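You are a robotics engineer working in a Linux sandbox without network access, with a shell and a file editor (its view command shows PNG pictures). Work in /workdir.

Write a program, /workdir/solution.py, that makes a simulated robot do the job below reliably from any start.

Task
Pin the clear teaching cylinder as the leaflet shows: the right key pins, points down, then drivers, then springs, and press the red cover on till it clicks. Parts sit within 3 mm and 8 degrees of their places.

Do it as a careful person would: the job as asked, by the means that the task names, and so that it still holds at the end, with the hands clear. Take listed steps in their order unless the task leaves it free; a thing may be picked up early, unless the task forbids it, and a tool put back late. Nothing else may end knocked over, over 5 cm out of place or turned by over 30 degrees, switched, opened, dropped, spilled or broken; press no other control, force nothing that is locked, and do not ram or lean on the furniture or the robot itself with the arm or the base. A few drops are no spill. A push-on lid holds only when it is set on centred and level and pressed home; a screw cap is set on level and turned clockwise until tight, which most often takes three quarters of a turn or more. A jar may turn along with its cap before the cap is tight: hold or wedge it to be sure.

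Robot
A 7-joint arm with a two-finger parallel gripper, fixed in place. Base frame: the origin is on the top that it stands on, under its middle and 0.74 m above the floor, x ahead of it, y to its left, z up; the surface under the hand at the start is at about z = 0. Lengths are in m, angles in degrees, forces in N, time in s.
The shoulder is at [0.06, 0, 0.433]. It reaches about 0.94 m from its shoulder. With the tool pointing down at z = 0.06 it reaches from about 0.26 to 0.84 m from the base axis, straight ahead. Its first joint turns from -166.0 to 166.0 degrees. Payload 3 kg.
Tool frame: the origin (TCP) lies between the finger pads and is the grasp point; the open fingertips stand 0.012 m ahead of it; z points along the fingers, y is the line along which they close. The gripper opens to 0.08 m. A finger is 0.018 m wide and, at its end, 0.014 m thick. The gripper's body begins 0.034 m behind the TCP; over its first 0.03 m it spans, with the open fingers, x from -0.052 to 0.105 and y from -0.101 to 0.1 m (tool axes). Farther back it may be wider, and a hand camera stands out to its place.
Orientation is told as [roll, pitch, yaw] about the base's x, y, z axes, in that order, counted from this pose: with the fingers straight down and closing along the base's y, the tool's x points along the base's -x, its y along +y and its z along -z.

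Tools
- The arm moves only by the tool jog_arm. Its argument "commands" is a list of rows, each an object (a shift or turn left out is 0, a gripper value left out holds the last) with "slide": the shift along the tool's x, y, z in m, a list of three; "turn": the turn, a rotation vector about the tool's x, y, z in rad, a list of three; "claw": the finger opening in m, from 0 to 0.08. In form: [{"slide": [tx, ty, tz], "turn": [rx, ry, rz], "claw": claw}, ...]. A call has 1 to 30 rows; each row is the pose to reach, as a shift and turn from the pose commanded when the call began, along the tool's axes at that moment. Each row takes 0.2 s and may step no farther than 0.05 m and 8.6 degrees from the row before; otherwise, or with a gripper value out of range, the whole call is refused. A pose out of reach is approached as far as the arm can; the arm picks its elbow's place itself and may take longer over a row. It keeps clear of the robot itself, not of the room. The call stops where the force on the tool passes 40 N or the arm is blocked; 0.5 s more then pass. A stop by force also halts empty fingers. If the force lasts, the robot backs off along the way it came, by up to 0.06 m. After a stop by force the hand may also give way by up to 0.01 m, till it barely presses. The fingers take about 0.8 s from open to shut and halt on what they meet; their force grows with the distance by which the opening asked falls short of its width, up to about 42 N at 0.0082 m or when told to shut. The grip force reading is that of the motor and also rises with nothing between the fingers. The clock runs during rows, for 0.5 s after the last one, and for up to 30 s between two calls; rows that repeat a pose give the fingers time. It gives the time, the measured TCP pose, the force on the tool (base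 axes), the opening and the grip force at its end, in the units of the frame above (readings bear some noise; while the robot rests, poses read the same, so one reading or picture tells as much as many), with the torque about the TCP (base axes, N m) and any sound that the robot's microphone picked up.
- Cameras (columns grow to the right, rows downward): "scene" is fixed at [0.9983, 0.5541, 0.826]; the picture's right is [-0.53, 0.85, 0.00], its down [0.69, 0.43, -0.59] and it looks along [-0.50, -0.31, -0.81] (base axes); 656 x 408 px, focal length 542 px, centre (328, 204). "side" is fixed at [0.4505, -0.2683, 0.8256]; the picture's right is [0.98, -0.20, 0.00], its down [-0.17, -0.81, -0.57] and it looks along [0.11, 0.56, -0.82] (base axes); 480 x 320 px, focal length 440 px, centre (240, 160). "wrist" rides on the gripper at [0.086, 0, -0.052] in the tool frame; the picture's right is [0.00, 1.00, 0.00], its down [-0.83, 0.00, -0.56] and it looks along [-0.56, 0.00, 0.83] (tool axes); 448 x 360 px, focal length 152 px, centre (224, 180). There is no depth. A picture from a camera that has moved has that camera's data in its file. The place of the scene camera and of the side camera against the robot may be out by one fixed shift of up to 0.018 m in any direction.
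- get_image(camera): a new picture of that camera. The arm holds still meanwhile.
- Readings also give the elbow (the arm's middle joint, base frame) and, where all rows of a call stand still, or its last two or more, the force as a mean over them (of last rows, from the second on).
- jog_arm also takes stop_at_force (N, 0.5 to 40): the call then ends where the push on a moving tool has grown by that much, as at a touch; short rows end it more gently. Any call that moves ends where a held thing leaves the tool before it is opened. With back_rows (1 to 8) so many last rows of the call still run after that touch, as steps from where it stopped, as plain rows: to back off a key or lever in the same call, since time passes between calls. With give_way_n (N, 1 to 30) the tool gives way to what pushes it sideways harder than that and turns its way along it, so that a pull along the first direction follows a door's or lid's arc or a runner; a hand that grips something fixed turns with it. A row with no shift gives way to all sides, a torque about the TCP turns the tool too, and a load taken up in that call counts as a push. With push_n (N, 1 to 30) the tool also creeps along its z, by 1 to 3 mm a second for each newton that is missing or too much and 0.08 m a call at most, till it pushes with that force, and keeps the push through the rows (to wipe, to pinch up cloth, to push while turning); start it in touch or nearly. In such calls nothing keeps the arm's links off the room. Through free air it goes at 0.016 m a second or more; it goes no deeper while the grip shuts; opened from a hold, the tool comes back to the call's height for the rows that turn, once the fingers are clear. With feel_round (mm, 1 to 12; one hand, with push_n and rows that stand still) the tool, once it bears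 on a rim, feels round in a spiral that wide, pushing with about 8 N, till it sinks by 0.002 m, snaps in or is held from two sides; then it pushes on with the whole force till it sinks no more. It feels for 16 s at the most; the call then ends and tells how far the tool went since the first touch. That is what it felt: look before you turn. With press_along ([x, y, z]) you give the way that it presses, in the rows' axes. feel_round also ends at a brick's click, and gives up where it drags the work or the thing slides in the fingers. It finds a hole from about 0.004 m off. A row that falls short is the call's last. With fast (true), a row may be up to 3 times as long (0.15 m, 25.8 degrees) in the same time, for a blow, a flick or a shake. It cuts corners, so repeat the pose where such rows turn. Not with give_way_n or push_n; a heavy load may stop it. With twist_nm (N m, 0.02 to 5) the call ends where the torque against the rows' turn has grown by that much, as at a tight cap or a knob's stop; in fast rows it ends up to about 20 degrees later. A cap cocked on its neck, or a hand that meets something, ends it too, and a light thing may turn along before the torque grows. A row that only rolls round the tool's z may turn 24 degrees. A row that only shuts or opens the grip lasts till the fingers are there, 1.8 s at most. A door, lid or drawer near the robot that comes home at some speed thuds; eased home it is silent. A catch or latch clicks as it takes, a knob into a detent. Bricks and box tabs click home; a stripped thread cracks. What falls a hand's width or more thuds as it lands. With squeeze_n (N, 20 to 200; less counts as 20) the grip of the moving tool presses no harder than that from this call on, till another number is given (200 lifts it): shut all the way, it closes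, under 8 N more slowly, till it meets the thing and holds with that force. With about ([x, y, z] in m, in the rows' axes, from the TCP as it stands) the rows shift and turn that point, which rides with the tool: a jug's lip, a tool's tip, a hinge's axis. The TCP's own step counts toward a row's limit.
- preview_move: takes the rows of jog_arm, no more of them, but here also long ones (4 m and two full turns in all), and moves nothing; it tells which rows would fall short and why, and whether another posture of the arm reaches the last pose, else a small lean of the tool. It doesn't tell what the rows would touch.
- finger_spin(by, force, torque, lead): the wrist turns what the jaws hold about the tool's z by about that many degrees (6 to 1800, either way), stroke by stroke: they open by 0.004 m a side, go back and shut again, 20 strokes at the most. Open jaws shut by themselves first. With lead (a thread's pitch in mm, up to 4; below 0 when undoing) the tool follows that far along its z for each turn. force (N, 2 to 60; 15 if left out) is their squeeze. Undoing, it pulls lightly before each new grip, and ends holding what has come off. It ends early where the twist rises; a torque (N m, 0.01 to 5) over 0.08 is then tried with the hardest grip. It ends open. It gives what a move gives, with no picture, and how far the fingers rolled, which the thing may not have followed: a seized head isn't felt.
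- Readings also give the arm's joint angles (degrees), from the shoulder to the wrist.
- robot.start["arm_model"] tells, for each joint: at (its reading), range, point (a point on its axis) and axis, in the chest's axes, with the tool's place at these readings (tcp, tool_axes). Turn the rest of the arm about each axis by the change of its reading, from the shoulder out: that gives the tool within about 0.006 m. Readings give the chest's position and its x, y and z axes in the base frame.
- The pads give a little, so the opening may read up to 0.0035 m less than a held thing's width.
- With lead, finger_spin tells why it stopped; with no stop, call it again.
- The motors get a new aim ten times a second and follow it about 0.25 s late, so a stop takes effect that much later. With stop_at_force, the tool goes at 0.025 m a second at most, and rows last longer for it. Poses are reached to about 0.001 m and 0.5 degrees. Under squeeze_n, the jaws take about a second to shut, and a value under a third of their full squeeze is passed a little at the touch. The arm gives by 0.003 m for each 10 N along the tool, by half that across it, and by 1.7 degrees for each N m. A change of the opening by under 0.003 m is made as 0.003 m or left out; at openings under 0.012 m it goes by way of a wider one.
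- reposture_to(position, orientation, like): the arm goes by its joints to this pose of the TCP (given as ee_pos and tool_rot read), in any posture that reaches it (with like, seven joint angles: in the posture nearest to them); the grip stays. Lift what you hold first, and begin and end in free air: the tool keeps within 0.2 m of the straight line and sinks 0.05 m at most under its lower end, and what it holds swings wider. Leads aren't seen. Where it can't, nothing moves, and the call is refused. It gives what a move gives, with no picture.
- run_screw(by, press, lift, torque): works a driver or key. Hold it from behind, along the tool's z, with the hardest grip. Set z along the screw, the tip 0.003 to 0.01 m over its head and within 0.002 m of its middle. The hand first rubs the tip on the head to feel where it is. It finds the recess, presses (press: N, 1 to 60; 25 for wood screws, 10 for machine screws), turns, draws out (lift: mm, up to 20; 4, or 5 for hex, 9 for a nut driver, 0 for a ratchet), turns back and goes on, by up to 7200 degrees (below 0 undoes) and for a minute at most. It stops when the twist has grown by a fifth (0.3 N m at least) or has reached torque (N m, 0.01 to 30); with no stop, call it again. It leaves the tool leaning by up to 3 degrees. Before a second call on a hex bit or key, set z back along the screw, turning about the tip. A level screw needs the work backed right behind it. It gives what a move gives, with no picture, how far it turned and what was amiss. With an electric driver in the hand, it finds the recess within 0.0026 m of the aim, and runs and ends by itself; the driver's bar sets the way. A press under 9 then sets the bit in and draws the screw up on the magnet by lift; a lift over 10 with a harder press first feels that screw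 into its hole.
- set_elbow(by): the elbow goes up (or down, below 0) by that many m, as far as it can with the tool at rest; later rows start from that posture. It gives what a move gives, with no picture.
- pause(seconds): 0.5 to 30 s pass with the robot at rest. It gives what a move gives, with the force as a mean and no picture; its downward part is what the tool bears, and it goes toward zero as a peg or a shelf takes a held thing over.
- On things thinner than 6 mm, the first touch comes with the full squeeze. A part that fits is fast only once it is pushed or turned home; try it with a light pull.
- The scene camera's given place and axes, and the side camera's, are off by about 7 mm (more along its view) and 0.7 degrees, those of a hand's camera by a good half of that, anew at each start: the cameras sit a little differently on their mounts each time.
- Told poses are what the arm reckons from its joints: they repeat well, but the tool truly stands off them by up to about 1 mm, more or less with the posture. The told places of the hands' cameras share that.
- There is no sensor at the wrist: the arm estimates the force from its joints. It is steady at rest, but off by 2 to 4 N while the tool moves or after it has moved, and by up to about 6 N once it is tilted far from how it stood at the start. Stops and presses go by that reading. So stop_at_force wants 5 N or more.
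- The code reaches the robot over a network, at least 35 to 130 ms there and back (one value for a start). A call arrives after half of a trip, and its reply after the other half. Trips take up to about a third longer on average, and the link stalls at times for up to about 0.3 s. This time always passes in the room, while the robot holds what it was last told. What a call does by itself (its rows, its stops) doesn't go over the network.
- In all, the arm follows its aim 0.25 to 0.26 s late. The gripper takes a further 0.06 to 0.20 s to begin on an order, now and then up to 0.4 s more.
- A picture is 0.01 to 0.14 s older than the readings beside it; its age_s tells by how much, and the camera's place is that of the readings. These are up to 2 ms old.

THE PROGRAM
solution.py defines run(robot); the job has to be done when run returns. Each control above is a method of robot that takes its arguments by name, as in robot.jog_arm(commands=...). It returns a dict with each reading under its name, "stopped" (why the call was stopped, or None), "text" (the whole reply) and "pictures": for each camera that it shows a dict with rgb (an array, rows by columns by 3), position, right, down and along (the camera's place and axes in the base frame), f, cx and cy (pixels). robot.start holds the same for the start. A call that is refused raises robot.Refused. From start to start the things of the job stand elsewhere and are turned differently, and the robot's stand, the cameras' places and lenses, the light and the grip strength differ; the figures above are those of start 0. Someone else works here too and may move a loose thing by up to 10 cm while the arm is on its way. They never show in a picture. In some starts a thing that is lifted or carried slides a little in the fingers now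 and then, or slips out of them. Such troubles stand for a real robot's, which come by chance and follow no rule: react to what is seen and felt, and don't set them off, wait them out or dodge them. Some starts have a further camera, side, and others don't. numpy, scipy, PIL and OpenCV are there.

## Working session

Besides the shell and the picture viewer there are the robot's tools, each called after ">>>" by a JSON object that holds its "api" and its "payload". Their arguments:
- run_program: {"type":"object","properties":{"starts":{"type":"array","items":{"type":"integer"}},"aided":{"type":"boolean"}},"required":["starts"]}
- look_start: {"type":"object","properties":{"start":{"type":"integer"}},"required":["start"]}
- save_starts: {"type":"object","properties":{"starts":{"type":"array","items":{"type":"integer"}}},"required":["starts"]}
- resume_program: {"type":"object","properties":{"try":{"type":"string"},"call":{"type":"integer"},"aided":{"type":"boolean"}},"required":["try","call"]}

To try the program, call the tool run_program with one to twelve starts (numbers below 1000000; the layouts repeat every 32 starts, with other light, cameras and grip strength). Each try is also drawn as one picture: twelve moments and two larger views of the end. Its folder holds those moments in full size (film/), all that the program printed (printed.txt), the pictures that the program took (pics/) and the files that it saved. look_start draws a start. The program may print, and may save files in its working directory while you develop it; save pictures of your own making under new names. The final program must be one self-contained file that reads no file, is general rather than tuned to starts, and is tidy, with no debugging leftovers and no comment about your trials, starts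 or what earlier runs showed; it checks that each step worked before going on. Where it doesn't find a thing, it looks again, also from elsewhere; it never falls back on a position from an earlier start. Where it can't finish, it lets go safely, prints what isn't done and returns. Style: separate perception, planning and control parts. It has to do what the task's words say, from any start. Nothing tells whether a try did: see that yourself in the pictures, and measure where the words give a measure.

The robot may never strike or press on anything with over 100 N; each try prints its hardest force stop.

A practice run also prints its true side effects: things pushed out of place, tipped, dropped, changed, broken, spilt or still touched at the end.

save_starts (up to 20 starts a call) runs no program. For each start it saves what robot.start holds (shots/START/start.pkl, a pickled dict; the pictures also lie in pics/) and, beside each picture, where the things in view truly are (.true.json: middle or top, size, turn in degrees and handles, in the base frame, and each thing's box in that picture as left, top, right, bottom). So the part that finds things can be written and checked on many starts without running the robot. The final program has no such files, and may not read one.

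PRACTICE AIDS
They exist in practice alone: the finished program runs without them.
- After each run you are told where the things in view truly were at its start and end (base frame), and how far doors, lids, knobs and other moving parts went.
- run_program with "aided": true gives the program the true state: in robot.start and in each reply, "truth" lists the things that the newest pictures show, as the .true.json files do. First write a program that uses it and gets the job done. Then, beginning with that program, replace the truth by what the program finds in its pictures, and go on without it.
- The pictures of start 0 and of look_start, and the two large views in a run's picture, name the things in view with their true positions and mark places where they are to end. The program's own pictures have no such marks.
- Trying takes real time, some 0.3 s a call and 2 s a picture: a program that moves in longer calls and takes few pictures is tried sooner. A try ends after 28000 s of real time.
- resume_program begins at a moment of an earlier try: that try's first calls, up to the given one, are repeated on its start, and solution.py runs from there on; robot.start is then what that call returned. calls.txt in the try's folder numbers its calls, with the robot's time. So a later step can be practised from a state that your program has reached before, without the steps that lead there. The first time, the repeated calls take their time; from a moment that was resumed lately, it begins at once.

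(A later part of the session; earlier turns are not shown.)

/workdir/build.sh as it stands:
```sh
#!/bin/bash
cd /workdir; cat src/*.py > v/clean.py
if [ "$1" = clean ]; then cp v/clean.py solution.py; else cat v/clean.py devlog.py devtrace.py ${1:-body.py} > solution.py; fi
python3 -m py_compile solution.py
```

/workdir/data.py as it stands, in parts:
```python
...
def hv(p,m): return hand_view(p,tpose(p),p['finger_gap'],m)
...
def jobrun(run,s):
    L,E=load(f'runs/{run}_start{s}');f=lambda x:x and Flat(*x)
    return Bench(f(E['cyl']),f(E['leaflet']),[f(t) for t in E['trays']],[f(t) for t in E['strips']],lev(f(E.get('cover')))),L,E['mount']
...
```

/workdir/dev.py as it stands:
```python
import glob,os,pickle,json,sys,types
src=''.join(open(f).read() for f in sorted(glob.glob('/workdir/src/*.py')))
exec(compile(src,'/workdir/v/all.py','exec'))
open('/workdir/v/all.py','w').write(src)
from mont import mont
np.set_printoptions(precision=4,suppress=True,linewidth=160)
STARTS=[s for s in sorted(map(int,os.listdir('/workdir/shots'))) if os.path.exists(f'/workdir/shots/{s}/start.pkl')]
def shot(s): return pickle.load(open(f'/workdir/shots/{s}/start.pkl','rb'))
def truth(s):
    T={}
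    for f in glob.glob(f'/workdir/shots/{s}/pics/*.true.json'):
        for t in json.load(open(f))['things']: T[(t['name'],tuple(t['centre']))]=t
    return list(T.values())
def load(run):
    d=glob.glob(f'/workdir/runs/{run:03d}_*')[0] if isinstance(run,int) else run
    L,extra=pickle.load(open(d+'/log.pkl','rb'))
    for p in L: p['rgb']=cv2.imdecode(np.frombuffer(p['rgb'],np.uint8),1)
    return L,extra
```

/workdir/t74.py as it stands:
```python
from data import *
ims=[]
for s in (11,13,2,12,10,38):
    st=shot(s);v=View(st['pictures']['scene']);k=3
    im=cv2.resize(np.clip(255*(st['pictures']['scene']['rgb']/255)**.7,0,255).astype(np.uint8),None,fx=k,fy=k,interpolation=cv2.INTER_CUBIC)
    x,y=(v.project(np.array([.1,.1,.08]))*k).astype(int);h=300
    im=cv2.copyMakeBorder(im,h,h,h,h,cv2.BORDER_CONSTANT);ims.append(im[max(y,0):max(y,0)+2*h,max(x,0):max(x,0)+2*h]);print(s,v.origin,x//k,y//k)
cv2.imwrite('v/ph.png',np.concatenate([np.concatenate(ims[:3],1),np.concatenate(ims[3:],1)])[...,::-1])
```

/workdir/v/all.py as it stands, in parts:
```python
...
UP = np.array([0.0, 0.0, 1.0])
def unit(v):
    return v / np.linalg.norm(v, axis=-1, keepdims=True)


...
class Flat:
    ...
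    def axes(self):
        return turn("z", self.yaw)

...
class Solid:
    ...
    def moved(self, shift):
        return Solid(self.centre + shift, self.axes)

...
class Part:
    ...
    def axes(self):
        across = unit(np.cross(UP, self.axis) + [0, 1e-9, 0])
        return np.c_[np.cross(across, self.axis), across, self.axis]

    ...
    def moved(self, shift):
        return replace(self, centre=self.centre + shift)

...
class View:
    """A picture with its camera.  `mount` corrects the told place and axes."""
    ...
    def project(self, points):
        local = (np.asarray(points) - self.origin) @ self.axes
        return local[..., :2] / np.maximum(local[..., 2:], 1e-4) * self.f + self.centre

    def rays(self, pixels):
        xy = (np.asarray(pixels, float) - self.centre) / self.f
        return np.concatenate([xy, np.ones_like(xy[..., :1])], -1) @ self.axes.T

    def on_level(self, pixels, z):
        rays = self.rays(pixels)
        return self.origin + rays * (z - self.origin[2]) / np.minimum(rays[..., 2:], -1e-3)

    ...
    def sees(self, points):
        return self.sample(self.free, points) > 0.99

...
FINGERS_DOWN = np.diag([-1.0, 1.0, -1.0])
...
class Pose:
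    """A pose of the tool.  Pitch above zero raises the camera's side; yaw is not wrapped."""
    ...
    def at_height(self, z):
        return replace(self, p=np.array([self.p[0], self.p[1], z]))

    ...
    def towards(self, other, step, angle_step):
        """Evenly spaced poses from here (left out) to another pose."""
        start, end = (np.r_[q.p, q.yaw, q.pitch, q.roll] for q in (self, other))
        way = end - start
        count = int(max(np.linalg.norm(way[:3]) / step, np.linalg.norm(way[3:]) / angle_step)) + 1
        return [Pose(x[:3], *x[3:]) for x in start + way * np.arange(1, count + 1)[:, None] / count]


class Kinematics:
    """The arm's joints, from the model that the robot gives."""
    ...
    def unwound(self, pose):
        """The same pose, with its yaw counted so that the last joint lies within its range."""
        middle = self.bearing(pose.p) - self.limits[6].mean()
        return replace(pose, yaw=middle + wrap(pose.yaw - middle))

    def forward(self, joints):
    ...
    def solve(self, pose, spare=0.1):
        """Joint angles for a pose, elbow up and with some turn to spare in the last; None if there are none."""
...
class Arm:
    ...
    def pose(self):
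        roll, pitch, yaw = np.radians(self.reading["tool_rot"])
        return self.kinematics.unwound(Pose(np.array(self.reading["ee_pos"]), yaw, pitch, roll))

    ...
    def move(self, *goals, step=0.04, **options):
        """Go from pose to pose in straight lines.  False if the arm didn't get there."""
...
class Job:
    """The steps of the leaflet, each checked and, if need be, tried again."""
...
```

View /workdir/v/ph.png

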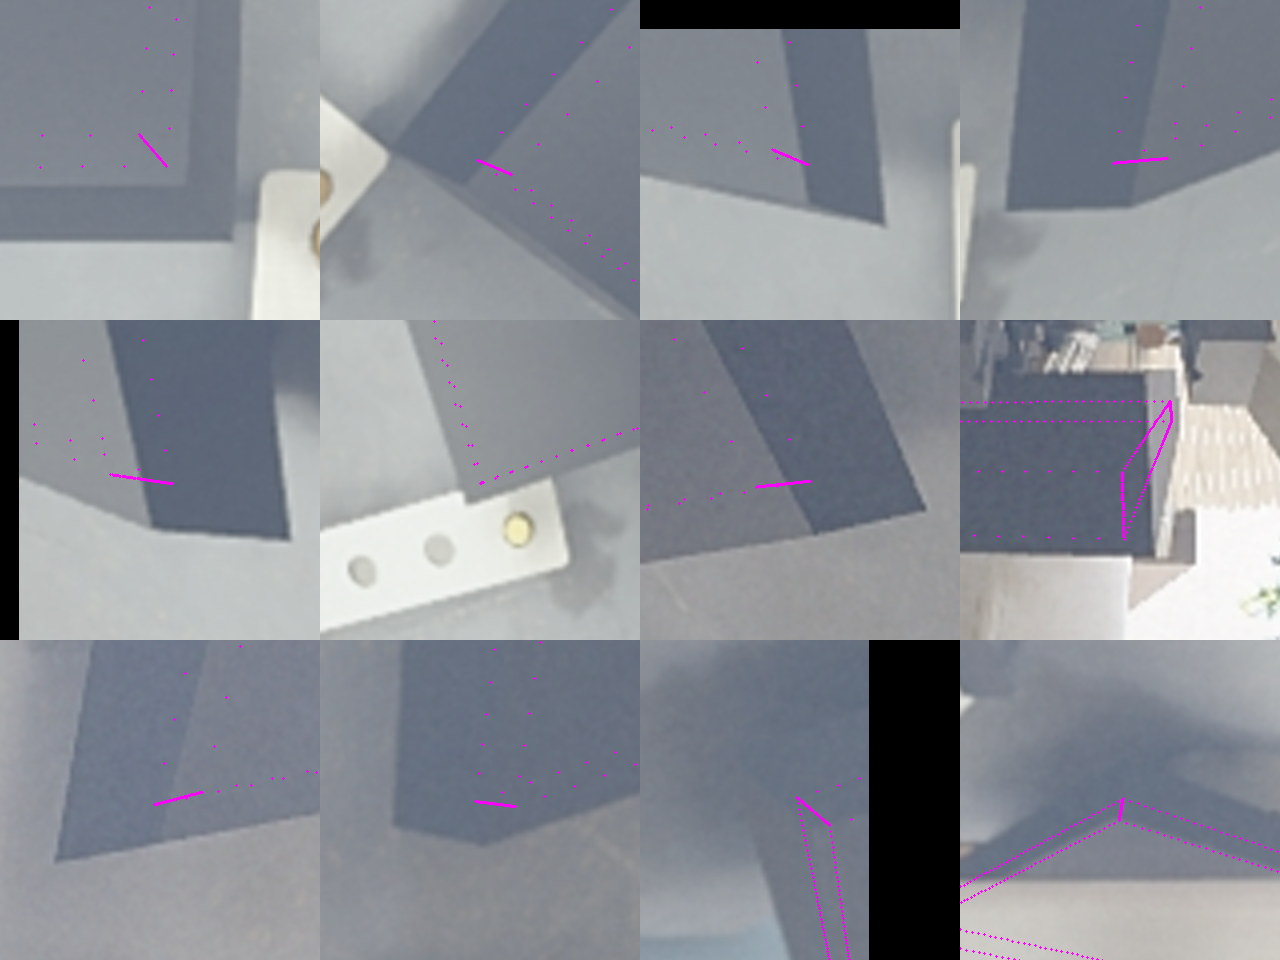

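```bash
cd /workdir && cat > t75.py <<'E'
from data import *
def tri(obs):
    A=np.zeros((3,3));b=np.zeros(3)
    for v,px in obs:
        d=unit(v.rays(np.array(px)));M=np.eye(3)-np.outer(d,d);A+=M;b+=M@v.origin
    p=np.linalg.solve(A,b);return p,[np.round(v.project(p)-px,1) for v,px in obs]
c=np.array([.14,.21,.09]);VV=[]
for run,s in (('019',11),('019',13),('017',5)):
    B,L,m=jobrun(run,s);V=[hv(p,m) for p in L if p['cam']=='wrist']
    idx=[i for i,v in enumerate(V) if v.sees(c)[0]];idx.sort(key=lambda i:np.linalg.norm(V[i].origin-c));pick=[]
    for i in idx:
        if all(np.linalg.norm(V[i].origin-V[j].origin)>.06 for j in pick): pick.append(i)
    VV+=[V[i] for i in pick[:6 if s==11 else 3]]
def px(n,x,y):
    o=(VV[n].project(c)*4).astype(int);return VV[n],(np.array([x-320*(n%4),y-320*(n//4)])-160+o+.5)/4-.5
print(tri([px(0,187,185),px(1,467,185),px(2,808,205),px(3,1133,206),px(4,150,528),px(5,467,502)]))
print(tri([px(0,234,240),px(1,388,155),px(2,885,226),px(3,1006,210),px(4,290,540)]))
print(tri([px(6,815,534),px(8,160,838),px(9,485,845)]))
print(tri([px(6,927,510),px(8,56,860),px(9,393,826)]))
E
python3 t75.py; sed -i 's/im=cv2.copyMakeBorder(im,h,h,h,h,cv2.BORDER_CONSTANT)/im=cv2.copyMakeBorder(im,h,3*h,h,3*h,cv2.BORDER_CONSTANT)/; s/(11,13,2,12,10,38)/(11,0,2,12,10,38)/' t74.py; python3 t74.py
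```

```text
(array([0.1466, 0.2157, 0.1013]), [array([-1.6, -0.4]), array([-0.3, -0.1]), array([-0.3, -1.1]), array([-0.8, -0.5]), array([-0.7, -0.2]), array([0.2, 1.2])])
(array([0.1465, 0.2165, 0.0683]), [array([ 0. , -0.1]), array([ 0.4, -0.8]), array([0.8, 0.2]), array([0.3, 0.2]), array([-0.3, -0. ])])
(array([0.1467, 0.2157, 0.1018]), [array([-1.1, -0.6]), array([-0.4,  0.4]), array([-0.4,  0.2])])
(array([0.1467, 0.2159, 0.0682]), [array([-0.7, -0.6]), array([-0.4,  0.1]), array([-0.2,  0.3])])
11 [0.4175 0.0261 0.8276] 146 379
0 [0.9983 0.5541 0.826 ] 369 33
2 [0.7118 0.9943 0.7423] 294 97
12 [1.122  0.2002 0.7512] 267 105
10 [ 0.5307 -0.279   0.8648] 82 263
38 [ 1.0566 -0.6449  0.7232] 345 86
```

View /workdir/v/ph.png

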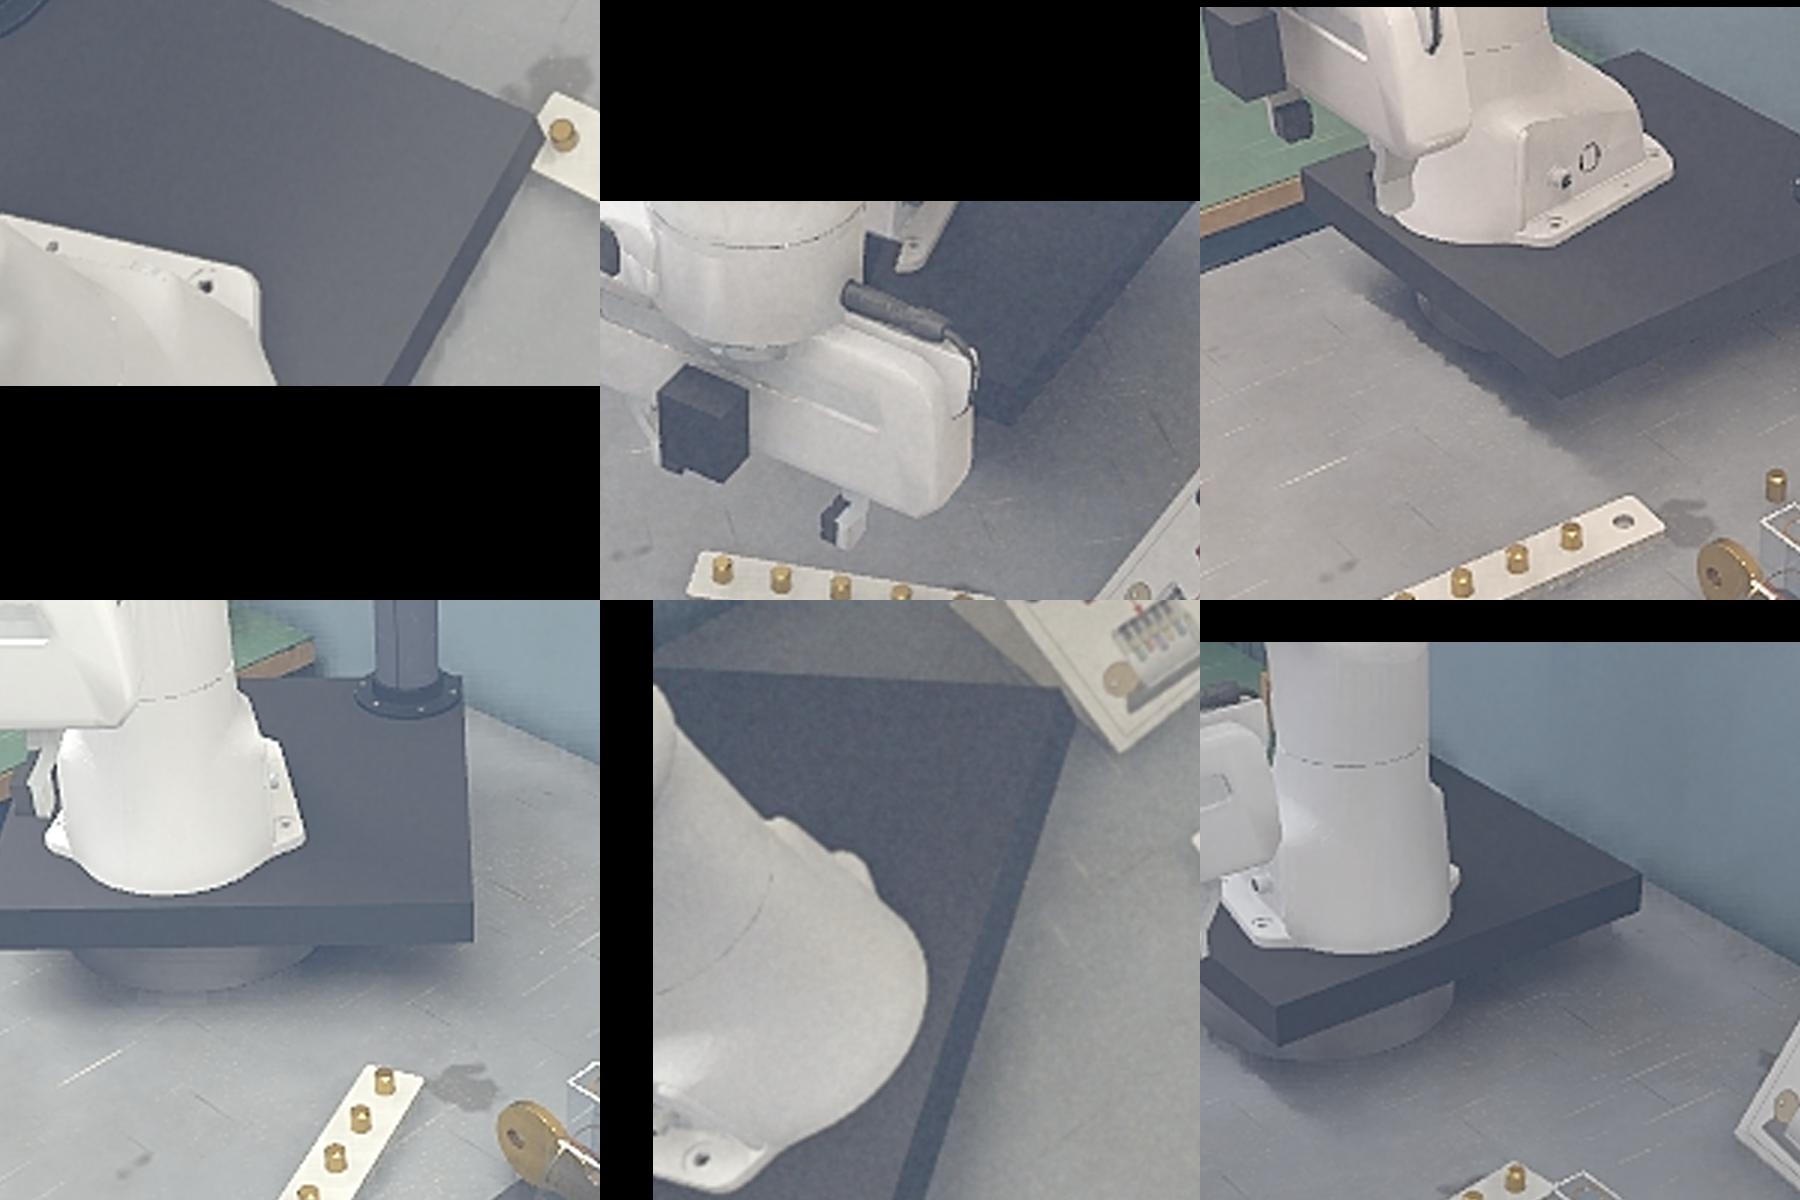

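```bash
cd /workdir && cat > t76.py <<'E'
from data import *
def px(s,n,x,y):
    v=View(shot(s)['pictures']['scene']);o=(v.project(np.array([.1,.1,.08]))*3).astype(int)
    return v,(np.array([x-600*(n%3),y-600*(n//3)])-300+o+.5)/3-.5
for s,n,x,y,z in ((38,5,1278,1007,.101),(38,5,1640,872,.101),(2,2,1302,168,.101),(2,2,1560,357,.101),(2,2,1640,50,.101),(12,3,472,903,.101),(12,3,461,678,.101),(12,3,407,695,.11),(12,3,356,695,.11),(12,3,195,988,0),(12,3,75,950,0),(12,3,313,950,0),(38,5,1452,1000,0),(38,5,1300,1058,0),(12,3,160,895,.101)):
    v,p=px(s,n,x,y);print(s,x,y,v.on_level(p,z))
E
python3 t76.py
cat > body_r.py <<'E'
def main(robot):
    job=Job(robot);arm=job.arm;K=arm.kinematics
    def show(t): print(t,arm.reading['time'],arm.reading['ee_pos'],arm.reading['tool_rot'],arm.reading['joint angles'],arm.gap,arm.reading.get('stopped'))
    def fix():
        q=K.solve(arm.pose,0.0);print('like',np.degrees(q).round(1))
        q0=np.radians(arm.reading['joint angles'])
        print('dev',max(np.linalg.norm(K.forward(q0+t*(q-q0))[0]-arm.pose.p) for t in np.linspace(0,1,11)))
        arm.reading=robot.reposture_to(position=arm.reading['ee_pos'],orientation=arm.reading['tool_rot'],like=np.degrees(q).tolist());show('rep');print(arm.reading['text'])
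    show('start');top=arm.pose
    fix()
    arm.move(top.at_height(.06));show('down')
    arm.move(top);show('up')
    arm.move(K.unwound(Pose(np.array([.3,.17,.18]),np.radians(150))));show('side')
    fix()
    arm.move(K.unwound(Pose(np.array([.5,.1,.18]),np.radians(-40),np.radians(30))));show('side')
    fix()
def run(robot): main(robot)
E
./build.sh body_r.py
```

```text
38 1278 1007 [ 0.1621 -0.1448  0.101 ]
38 1640 872 [0.1564 0.1951 0.101 ]
2 1302 168 [ 0.1268 -0.1362  0.101 ]
2 1560 357 [0.1294 0.2112 0.101 ]
2 1640 50 [-0.2306 -0.1426  0.101 ]
12 472 903 [0.1373 0.223  0.101 ]
12 461 678 [-0.2057  0.2226  0.101 ]
12 407 695 [-0.1582  0.177   0.11  ]
12 356 695 [-0.1595  0.1348  0.11  ]
12 195 988 [0.0934 0.013  0.    ]
12 75 950 [ 0.0405 -0.0857  0.    ]
12 313 950 [0.0462 0.1005 0.    ]
38 1452 1000 [0.0913 0.0579 0.    ]
38 1300 1058 [ 0.0917 -0.0892  0.    ]
12 160 895 [0.1204 0.0029 0.101 ]
```

>>> {"api": "resume_program", "payload": {"try": "019_start4", "call": 245, "aided": true}}

```text
start 4: the program crashed; ended at 433 s after 1 calls; force stops 1, the hardest at 40 N; side effects: pin driver3 is still touched; picture: runs/020_start4/film.png
truly, at the start (base frame, m): green key pin middle [0.668, 0.274, 0.014], turned -55.0 degrees; brass driver pin middle [0.457, 0.086, 0.015], turned 48.0 degrees; pin spring middle [0.779, 0.258, 0.012], turned 74.0 degrees; red key pin middle [0.566, 0.18, 0.015], turned 45.0 degrees; brass driver pin middle [0.426, 0.114, 0.015], turned 48.0 degrees; pin spring middle [0.698, 0.313, 0.016], turned 45.0 degrees; purple key pin middle [0.58, 0.041, 0.017], turned 79.0 degrees; brass driver pin middle [0.394, 0.142, 0.015], turned 48.0 degrees; pin spring middle [0.668, 0.343, 0.016], turned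 45.0 degrees; yellow key pin middle [0.598, 0.211, 0.017], turned 45.0 degrees; brass driver pin middle [0.363, 0.17, 0.015], turned 48.0 degrees; pin spring middle [0.639, 0.373, 0.016], turned 45.0 degrees; blue key pin middle [0.621, 0.075, 0.016], turned -12.0 degrees; brass driver pin middle [0.332, 0.198, 0.015], turned 48.0 degrees; pin spring middle [0.561, 0.438, 0.012], turned -91.0 degrees; red spring cover middle [0.685, 0.513, 0.008], turned -153.0 degrees
truly, at the end (base frame, m): green key pin middle [0.486, 0.253, 0.067], turned -124.0 degrees; brass driver pin middle [0.501, 0.267, 0.092], turned 153.0 degrees; pin spring middle [0.779, 0.258, 0.012], turned 74.0 degrees; red key pin middle [0.501, 0.268, 0.07], turned 45.0 degrees; brass driver pin middle [0.486, 0.253, 0.092], turned 141.0 degrees; pin spring middle [0.698, 0.313, 0.016], turned 45.0 degrees; purple key pin middle [0.516, 0.282, 0.064], turned 149.0 degrees; brass driver pin middle [0.516, 0.283, 0.092], turned -17.0 degrees; pin spring middle [0.668, 0.343, 0.016], turned 45.0 degrees; yellow key pin middle [0.531, 0.297, 0.069], turned 46.0 degrees; brass driver pin middle [0.362, 0.17, 0.17], turned 48.0 degrees; pin spring middle [0.639, 0.373, 0.016], turned 45.0 degrees; blue key pin middle [0.547, 0.313, 0.066], turned 80.0 degrees; brass driver pin middle [0.531, 0.297, 0.092], turned 122.0 degrees; pin spring middle [0.561, 0.438, 0.012], turned -91.0 degrees; red spring cover middle [0.685, 0.513, 0.008], turned -153.0 degrees
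start 433.2 [0.3622, 0.17, 0.18] [0.0, -0.2, 60.0] [-13.8, 30.6, 54.1, 138.0, 130.6, -32.8, -159.5] 0.0133 None
like [ 2.930e+01  2.600e+00  1.000e-01  1.653e+02  4.000e-01  1.190e+01
 -3.100e+01]
dev 0.09509154546001236
Traceback (most recent call last):
  File "solution.py", line 2080, in run
    def run(robot): main(robot)
                    ~~~~^^^^^^^
  File "solution.py", line 2073, in main
    fix()
    ~~~^^
  File "solution.py", line 2071, in fix
    arm.reading=robot.reposture_to(position=arm.reading['ee_pos'],orientation=arm.reading['tool_rot'],like=np.degrees(q).tolist());show('rep');print(arm.reading['text'])
                ~~~~~~~~~~~~~~~~~~^^^^^^^^^^^^^^^^^^^^^^^^^^^^^^^^^^^^^^^^^^^^^^^^^^^^^^^^^^^^^^^^^^^^^^^^^^^^^^^^^^^^^^^^^^^^^^^^
Refused: it found no way there; nothing moved
```

```bash
cd /workdir && ls runs | tail -3 && cat > body_r.py <<'E'
def main(robot):
    job=Job(robot);arm=job.arm;K=arm.kinematics
    def show(t): print(t,arm.reading['time'],arm.reading['ee_pos'],arm.reading['tool_rot'],arm.reading['joint angles'],arm.gap,arm.reading.get('stopped'))
    def fix(dz=0):
        goal=arm.pose.moved(dz*UP)
        q=K.solve(goal,0.0);print('like',np.degrees(q).round(1).tolist())
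        q0=np.radians(arm.reading['joint angles'])
        P=np.array([K.forward(q0+t*(q-q0))[0]-arm.pose.p for t in np.linspace(0,1,11)])
        print('dev',P.min(0).round(3),P.max(0).round(3))
        try:
            arm.reading=robot.reposture_to(position=goal.p.tolist(),orientation=arm.reading['tool_rot'],like=np.degrees(q).tolist());show('rep');return True
        except robot.Refused as e: print('refused',e)
    show('start');top=arm.pose
    fix() or fix(.05) or fix(.1) or fix(.2)
    print(arm.reading['text'])
    arm.move(top.at_height(.06));show('down')
    arm.move(top);show('up')
    arm.move(K.unwound(Pose(np.array([.33,.17,.18]),np.radians(150))));show('side')
    fix()
    arm.move(K.unwound(Pose(np.array([.5,.1,.18]),np.radians(-40),np.radians(30))));show('side')
    fix()
def run(robot): main(robot)
E
./build.sh body_r.py
```

```text
019_start4
019_start8
020_start4
```

>>> {"api": "resume_program", "payload": {"try": "019_start4", "call": 245, "aided": true}}

```text
start 4: the program ran to its end; ended at 442 s after 10 calls; force stops 0; side effects: pin driver3 is still touched; picture: runs/021_start4/film.png
truly, at the start (base frame, m): green key pin middle [0.668, 0.274, 0.014], turned -55.0 degrees; brass driver pin middle [0.457, 0.086, 0.015], turned 48.0 degrees; pin spring middle [0.779, 0.258, 0.012], turned 74.0 degrees; red key pin middle [0.566, 0.18, 0.015], turned 45.0 degrees; brass driver pin middle [0.426, 0.114, 0.015], turned 48.0 degrees; pin spring middle [0.698, 0.313, 0.016], turned 45.0 degrees; purple key pin middle [0.58, 0.041, 0.017], turned 79.0 degrees; brass driver pin middle [0.394, 0.142, 0.015], turned 48.0 degrees; pin spring middle [0.668, 0.343, 0.016], turned 45.0 degrees; yellow key pin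 middle [0.598, 0.211, 0.017], turned 45.0 degrees; brass driver pin middle [0.363, 0.17, 0.015], turned 48.0 degrees; pin spring middle [0.639, 0.373, 0.016], turned 45.0 degrees; blue key pin middle [0.621, 0.075, 0.016], turned -12.0 degrees; brass driver pin middle [0.332, 0.198, 0.015], turned 48.0 degrees; pin spring middle [0.561, 0.438, 0.012], turned -91.0 degrees; red spring cover middle [0.685, 0.513, 0.008], turned -153.0 degrees
truly, at the end (base frame, m): green key pin middle [0.486, 0.253, 0.067], turned -124.0 degrees; brass driver pin middle [0.501, 0.267, 0.092], turned 153.0 degrees; pin spring middle [0.779, 0.258, 0.012], turned 74.0 degrees; brass driver pin middle [0.486, 0.253, 0.092], turned 141.0 degrees; pin spring middle [0.698, 0.313, 0.016], turned 45.0 degrees; purple key pin middle [0.516, 0.282, 0.064], turned 149.0 degrees; brass driver pin middle [0.516, 0.283, 0.092], turned -17.0 degrees; pin spring middle [0.668, 0.343, 0.016], turned 45.0 degrees; yellow key pin middle [0.531, 0.297, 0.069], turned 46.0 degrees; brass driver pin middle [0.382, 0.149, 0.167], turned 65.0 degrees; pin spring middle [0.639, 0.373, 0.016], turned 45.0 degrees; blue key pin middle [0.547, 0.313, 0.066], turned 80.0 degrees; brass driver pin middle [0.531, 0.297, 0.092], turned 122.0 degrees; pin spring middle [0.561, 0.438, 0.012], turned -91.0 degrees; red spring cover middle [0.685, 0.513, 0.008], turned -153.0 degrees; driver rack middle [0.394, 0.141, 0.006], turned 48.0 degrees
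start 433.2 [0.3622, 0.17, 0.18] [0.0, -0.2, 60.0] [-13.8, 30.6, 54.1, 138.0, 130.6, -32.8, -159.5] 0.0133 None
like [29.3, 2.6, 0.1, 165.3, 0.4, 11.9, -31.0]
dev [-0.    -0.019 -0.01 ] [0.095 0.015 0.004]
refused it found no way there; nothing moved
like [29.3, -9.0, 0.1, 166.0, 0.3, 22.8, -30.9]
dev [-0.    -0.013 -0.004] [0.103 0.026 0.05 ]
refused it found no way there; nothing moved
like [29.3, -19.2, 0.0, 165.1, 0.2, 33.9, -30.8]
dev [-0.    -0.007  0.   ] [0.112 0.042 0.1  ]
refused it found no way there; nothing moved
like [29.3, -32.9, 0.0, 158.5, 0.1, 54.2, -30.8]
dev [-0. -0.  0.] [0.132 0.082 0.2  ]
refused it found no way there; nothing moved
time: 433.2
ee_pos: [0.3622, 0.17, 0.18]
tool_rot: [0.0, -0.2, 60.0]
force: [-0.4, 0.5, 0.2]
ft_torque: [-0.15, -0.08, -0.2]
finger_gap: 0.0133
gripper_force: 23.4
joint angles: [-13.8, 30.6, 54.1, 138.0, 130.6, -32.8, -159.5]
elbow: [0.2721, 0.0171, 0.68]
joints allow a turn about the tool's z of: [310.0, -50.0]
chest position: [0.0001, 0.0001, 0.433]
chest axes: [[1.0, 0.0, 0.0], [0.0, 1.0, 0.0], [0.0, 0.0, 1.0]]
stops so far: 1, the hardest at 40 N
down 435.4 [0.363, 0.1696, 0.0604] [0.0, -0.2, 60.0] [16.3, 39.4, 24.3, 137.9, 108.1, -15.9, -133.3] 0.0133 None
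up 436.9 [0.3625, 0.1704, 0.1796] [0.0, -0.2, 60.0] [-14.2, 31.0, 54.6, 138.1, 129.8, -33.0, -158.7] 0.0133 None
side 439.5 [0.338, 0.1698, 0.1775] [-0.7, 0.2, 122.4] [-18.2, 31.5, 61.9, 144.6, 121.1, -32.9, -208.8] 0.0133 None
like [31.5, 1.0, -0.3, 169.1, -1.2, 9.2, -90.0]
dev [-0.    -0.012 -0.015] [0.081 0.013 0.   ]
refused it found no way there; nothing moved
side 441.7 [0.3822, 0.151, 0.1776] [-0.8, 8.1, 77.3] [25.2, 26.2, 7.6, 127.9, 161.9, -32.6, -209.3] 0.0133 None
like [29.7, 4.7, -4.8, 160.2, -18.9, 20.5, -34.4]
dev [-0.    -0.048 -0.   ] [0.145 0.028 0.035]
refused it found no way there; nothing moved
```

>>> {"api": "resume_program", "payload": {"try": "019_start4", "call": 240, "aided": true}}

```text
start 4: the program ran to its end; ended at 444 s after 9 calls; force stops 1, the hardest at 40 N; side effects: none; picture: runs/022_start4/film.png
truly, at the start (base frame, m): green key pin middle [0.668, 0.274, 0.014], turned -55.0 degrees; brass driver pin middle [0.457, 0.086, 0.015], turned 48.0 degrees; pin spring middle [0.779, 0.258, 0.012], turned 74.0 degrees; red key pin middle [0.566, 0.18, 0.015], turned 45.0 degrees; brass driver pin middle [0.426, 0.114, 0.015], turned 48.0 degrees; pin spring middle [0.698, 0.313, 0.016], turned 45.0 degrees; purple key pin middle [0.58, 0.041, 0.017], turned 79.0 degrees; brass driver pin middle [0.394, 0.142, 0.015], turned 48.0 degrees; pin spring middle [0.668, 0.343, 0.016], turned 45.0 degrees; yellow key pin middle [0.598, 0.211, 0.017], turned 45.0 degrees; brass driver pin middle [0.363, 0.17, 0.015], turned 48.0 degrees; pin spring middle [0.639, 0.373, 0.016], turned 45.0 degrees; blue key pin middle [0.621, 0.075, 0.016], turned -12.0 degrees; brass driver pin middle [0.332, 0.198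, 0.015], turned 48.0 degrees; pin spring middle [0.561, 0.438, 0.012], turned -91.0 degrees; red spring cover middle [0.685, 0.513, 0.008], turned -153.0 degrees
truly, at the end (base frame, m): green key pin middle [0.486, 0.253, 0.067], turned -124.0 degrees; brass driver pin middle [0.501, 0.267, 0.092], turned 153.0 degrees; pin spring middle [0.779, 0.258, 0.012], turned 74.0 degrees; red key pin middle [0.501, 0.268, 0.07], turned 45.0 degrees; brass driver pin middle [0.486, 0.253, 0.092], turned 141.0 degrees; pin spring middle [0.698, 0.313, 0.016], turned 45.0 degrees; purple key pin middle [0.516, 0.282, 0.064], turned 149.0 degrees; brass driver pin middle [0.516, 0.283, 0.092], turned -17.0 degrees; pin spring middle [0.668, 0.343, 0.016], turned 45.0 degrees; yellow key pin middle [0.531, 0.297, 0.069], turned 46.0 degrees; brass driver pin middle [0.363, 0.17, 0.015], turned 48.0 degrees; pin spring middle [0.639, 0.373, 0.016], turned 45.0 degrees; blue key pin middle [0.547, 0.313, 0.066], turned 80.0 degrees; brass driver pin middle [0.531, 0.297, 0.092], turned 122.0 degrees; pin spring middle [0.561, 0.438, 0.012], turned -91.0 degrees; red spring cover middle [0.685, 0.513, 0.008], turned -153.0 degrees
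start 424.5 [0.364, 0.1698, 0.1805] [0.1, 0.0, 60.0] [79.6, 4.2, -46.7, 164.6, 14.1, 13.0, -40.8] 0.0283 None
like [29.1, 2.7, 0.1, 164.9, 0.4, 12.5, -31.1]
dev [-0.002 -0.    -0.003] [-0. -0. -0.]
rep 426.9 [0.3643, 0.1702, 0.1805] [-0.1, 0.2, 60.0] [36.2, 2.7, -6.6, 164.8, 0.7, 12.6, -31.1] 0.0283 None
time: 426.9
ee_pos: [0.3643, 0.1702, 0.1805]
tool_rot: [-0.1, 0.2, 60.0]
force: [-0.3, 1.1, 0.7]
ft_torque: [-0.19, -0.11, -0.03]
finger_gap: 0.0283
gripper_force: 0.1
joint angles: [36.2, 2.7, -6.6, 164.8, 0.7, 12.6, -31.1]
elbow: [0.144, 0.0501, 0.745]
chest position: [0.0001, 0.0001, 0.433]
chest axes: [[1.0, 0.0, 0.0], [0.0, 1.0, 0.0], [0.0, 0.0, 1.0]]
stops so far: 1, the hardest at 40 N
down 428.5 [0.3637, 0.1698, 0.0601] [0.5, -0.2, 60.0] [27.4, 31.6, 3.0, 156.9, 7.2, -8.5, -37.2] 0.0283 None
up 430.1 [0.3633, 0.1699, 0.1806] [-0.1, 0.0, 59.9] [36.4, 2.6, -6.8, 165.0, 1.1, 12.3, -31.4] 0.0283 None
side 433.6 [0.3302, 0.1706, 0.1802] [-0.2, 0.2, 150.0] [33.4, -0.4, -1.2, 170.1, -0.5, 10.1, -117.2] 0.0283 None
like [32.3, -0.4, -0.1, 170.1, -0.5, 10.1, -117.3]
dev [-0.001 -0.    -0.   ] [-0. -0.  0.]
rep 434.6 [0.3302, 0.1705, 0.1801] [-0.2, 0.2, 149.9] [33.4, -0.4, -1.2, 170.1, -0.5, 10.1, -117.2] 0.0283 None
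side 442.2 [0.5005, 0.0999, 0.1804] [0.0, 30.1, -39.9] [18.2, 21.6, -11.8, 130.1, 31.7, 55.3, 21.9] 0.0283 None
like [-0.7, 21.2, 6.8, 130.8, 23.9, 52.4, 27.3]
dev [-0.001 -0.    -0.002] [0.    0.001 0.   ]
rep 443.6 [0.5008, 0.0998, 0.1803] [0.0, 30.1, -39.9] [-0.2, 21.2, 6.4, 130.7, 24.0, 52.5, 27.2] 0.0283 None
```

```bash
cd /workdir && cat > t77.py <<'E'
from data import *
K=Kinematics(shot(4))
def track(q,pose,w=np.ones(7),lam=1e-5,k=0.0,rest=None):
    for _ in range(6):
        tcp,tool,pts,ax=K.forward(q)
        e=np.r_[pose.p-tcp,.3*Rotation.from_matrix(pose.axes@tool.T).as_rotvec()]
        J=np.r_[np.cross(ax,tcp-pts).T,.3*ax.T]*w
        q=q+w*(J.T@np.linalg.solve(J@J.T+lam*np.eye(6),e))
    return q
R=[]
for l in open('runs/019_start4/spy.txt'):
    m=re.findall(r'\[([^\]]*)\]',l)
    if len(m)>=4 and l.split()[1] in('jog','set'):
        v=[np.array(eval(x)) for x in m[:4]];r,p,y=np.radians(v[1]);R.append((int(l.split()[0]),l.split()[1],K.unwound(Pose(v[0],y,p,r)),np.radians(v[3])))
for a,b in zip(R,R[1:]):
    if b[1]=='jog' and 168<=b[0]<=245 and np.abs(a[3]-b[3]).max()>.2:
        q=a[3]
        for p in a[2].towards(b[2],.01,.05): q=track(q,p)
        print(b[0],np.degrees(b[3]).round(0),np.degrees(q-b[3]).round(0))
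E
python3 t77.py
```

```text
168 [ 40.  16. -16. 144.  13.  21. -32.] [-0. -0.  0.  0. -0. -0.  0.]
172 [ 38.   7. -19. 159.   9.  15. -34.] [ 1. -0. -1. -0.  0.  0. -0.]
173 [ 20.  33.   3. 150.  26.  -3. -49.] [-0.  0.  0.  0.  1. -0. -1.]
177 [ 41.   7. -22. 158.  10.  15. -34.] [ 1.  0. -1.  0.  0.  0. -0.]
178 [  33.   19.   -2.  138.    2.   24. -105.] [-0.  0.  0. -0. -0. -0.  0.]
185 [ 42.  18. -21. 140.  17.  23. -40.] [-0.  0. -0.  0.  0. -0. -0.]
189 [ 40.  10. -24. 154.  14.  17. -42.] [ 1.  0. -1.  0.  0.  0. -0.]
190 [ 21.  34.  -1. 146.  35.   1. -60.] [-1. -0.  0.  0. -2. -0.  1.]
194 [ 41.  10. -25. 154.  15.  17. -43.] [ 1.  0. -1. -0.  1.  0. -0.]
195 [  38.   21.   -6.  134.    5.   25. -107.] [-2. -0.  2.  0. -1. -0.  1.]
202 [  38.    1.   -2.  168.   -0.   11. -106.] [ 2. -0. -2.  0.  0.  0. -0.]
206 [  25.    4.   -2.  162.    1.   13. -181.] [ 1. -0. -1.  0.  0. -0. -0.]
207 [  23.   32.    2.  154.    8.   -6. -186.] [ 0. -0. -1.  0. -5. -0.  4.]
211 [  34.    4.  -10.  162.    2.   13. -181.] [-2. -0.  1.  0. -0. -0.  0.]
212 [  49.   24.  -16.  129.   14.   28. -113.] [ 0.  0. -0.  0.  0.  0. -0.]
219 [ 76.  13. -32. 152.  22.  19. -29.] [ 1.  0. -1. -0.  1.  0. -1.]
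223 [ 78.   2. -40. 167.   5.  12. -20.] [ 1.  0. -1.  0.  0. -0. -0.]
224 [ 32.  33.  16. 153.  58. -10. -66.] [-0.  0.  1. -1.  3. -0. -3.]
228 [ 84.   2. -46. 167.   8.  12. -22.] [ 2.  0. -2.  0.  0. -0. -0.]
229 [  54.   28.  -21.  125.   19.   31. -116.] [-1. -0.  1.  0. -1. -0.  1.]
236 [ 79.  15. -38. 150.  27.  19. -44.] [-1. -0.  1.  0. -1. -0.  0.]
240 [ 80.   4. -47. 165.  14.  13. -41.] [ 2.  0. -1.  0.  1. -0. -0.]
241 [ 37.  33.   6. 148.  75.  -3. -94.] [-0. -0.  0.  0. -0. -0.  0.]
243 [  36.   42.    6.  137.  105.   -4. -124.] [-25.   4.  21.   5. -29. -16.  21.]
245 [ -14.   31.   54.  138.  131.  -33. -160.] [-5.  3.  6.  1. -6. -3.  6.]
```

```bash
cd /workdir && cat > body_r.py <<'E'
def main(robot):
    job=Job(robot);arm=job.arm;K=arm.kinematics
    def show(t): print(t,arm.reading['time'],arm.reading['ee_pos'],arm.reading['tool_rot'],arm.reading['joint angles'],arm.gap,arm.reading.get('stopped'))
    def fix(n):
        q1=K.solve(arm.pose,0.0);q0=np.radians(arm.reading['joint angles'])
        for t in np.arange(1,n+1)/n:
            q=q0+t*(q1-q0);tcp,tool=K.forward(q)[:2]
            rot=Rotation.from_matrix(tool@FINGERS_DOWN).as_euler('xyz',degrees=True)
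            print('like',np.degrees(q).round(1).tolist(),tcp.round(3),rot.round(1))
            try: arm.reading=robot.reposture_to(position=tcp.tolist(),orientation=rot.tolist(),like=np.degrees(q).tolist());show('rep')
            except robot.Refused as e: print('refused',e)
    show('start');fix(5)
def run(robot): main(robot)
E
./build.sh body_r.py
```

```text
(no output)
```

>>> {"api": "resume_program", "payload": {"try": "019_start4", "call": 245, "aided": true}}

```text
start 4: the program ran to its end; ended at 441 s after 5 calls; force stops 0; side effects: pin driver3 is still touched; picture: runs/023_start4/film.png
truly, at the start (base frame, m): green key pin middle [0.668, 0.274, 0.014], turned -55.0 degrees; brass driver pin middle [0.457, 0.086, 0.015], turned 48.0 degrees; pin spring middle [0.779, 0.258, 0.012], turned 74.0 degrees; red key pin middle [0.566, 0.18, 0.015], turned 45.0 degrees; brass driver pin middle [0.426, 0.114, 0.015], turned 48.0 degrees; pin spring middle [0.698, 0.313, 0.016], turned 45.0 degrees; purple key pin middle [0.58, 0.041, 0.017], turned 79.0 degrees; brass driver pin middle [0.394, 0.142, 0.015], turned 48.0 degrees; pin spring middle [0.668, 0.343, 0.016], turned 45.0 degrees; yellow key pin middle [0.598, 0.211, 0.017], turned 45.0 degrees; brass driver pin middle [0.363, 0.17, 0.015], turned 48.0 degrees; pin spring middle [0.639, 0.373, 0.016], turned 45.0 degrees; blue key pin middle [0.621, 0.075, 0.016], turned -12.0 degrees; brass driver pin middle [0.332, 0.198, 0.015], turned 48.0 degrees; pin spring middle [0.561, 0.438, 0.012], turned -91.0 degrees; red spring cover middle [0.685, 0.513, 0.008], turned -153.0 degrees
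truly, at the end (base frame, m): green key pin middle [0.486, 0.253, 0.067], turned -124.0 degrees; brass driver pin middle [0.501, 0.267, 0.092], turned 153.0 degrees; pin spring middle [0.779, 0.258, 0.012], turned 74.0 degrees; brass driver pin middle [0.486, 0.253, 0.092], turned 141.0 degrees; pin spring middle [0.698, 0.313, 0.016], turned 45.0 degrees; purple key pin middle [0.516, 0.282, 0.064], turned 149.0 degrees; brass driver pin middle [0.516, 0.283, 0.092], turned -17.0 degrees; pin spring middle [0.668, 0.343, 0.016], turned 45.0 degrees; yellow key pin middle [0.531, 0.297, 0.069], turned 46.0 degrees; brass driver pin middle [0.362, 0.17, 0.17], turned 48.0 degrees; pin spring middle [0.639, 0.373, 0.016], turned 45.0 degrees; blue key pin middle [0.547, 0.313, 0.066], turned 80.0 degrees; brass driver pin middle [0.531, 0.297, 0.092], turned 122.0 degrees; pin spring middle [0.561, 0.438, 0.012], turned -91.0 degrees; red spring cover middle [0.685, 0.513, 0.008], turned -153.0 degrees; driver rack middle [0.394, 0.141, 0.006], turned 48.0 degrees
start 433.2 [0.3622, 0.17, 0.18] [0.0, -0.2, 60.0] [-13.8, 30.6, 54.1, 138.0, 130.6, -32.8, -159.5] 0.0133 None
like [-5.2, 25.0, 43.3, 143.5, 104.6, -23.9, -133.8] [0.423 0.151 0.17 ] [-10.3  -6.9  60. ]
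rep 434.7 [0.4227, 0.1509, 0.1698] [-10.3, -6.8, 60.2] [-6.0, 25.4, 44.1, 143.4, 104.2, -24.4, -133.9] 0.0133 None
like [3.4, 19.4, 32.5, 148.9, 78.5, -14.9, -108.1] [0.455 0.16  0.176] [-12.1 -13.   62. ]
rep 436.3 [0.4549, 0.1604, 0.1763] [-12.1, -13.1, 61.9] [3.4, 19.3, 32.5, 149.3, 77.1, -15.0, -106.5] 0.0133 None
like [12.1, 13.8, 21.7, 154.4, 52.5, -6.0, -82.4] [0.45  0.178 0.183] [ -7.9 -14.4  62.8]
rep 437.8 [0.4502, 0.1781, 0.1828] [-7.9, -14.3, 62.9] [11.0, 13.6, 22.2, 155.1, 48.6, -6.2, -79.1] 0.0133 None
like [20.7, 8.2, 10.9, 159.8, 26.5, 3.0, -56.7] [0.415 0.185 0.183] [-2.3 -9.6 61.9]
rep 439.2 [0.4146, 0.1846, 0.1828] [-2.4, -9.7, 62.0] [20.4, 8.3, 11.2, 159.9, 26.8, 2.7, -57.0] 0.0133 None
like [29.3, 2.6, 0.1, 165.3, 0.4, 11.9, -31.0] [0.362 0.17  0.18 ] [-0.  -0.2 60. ]
rep 440.7 [0.3619, 0.1705, 0.1805] [0.1, -0.4, 60.0] [31.8, 2.5, -2.1, 165.3, 1.9, 11.9, -32.1] 0.0133 None
```

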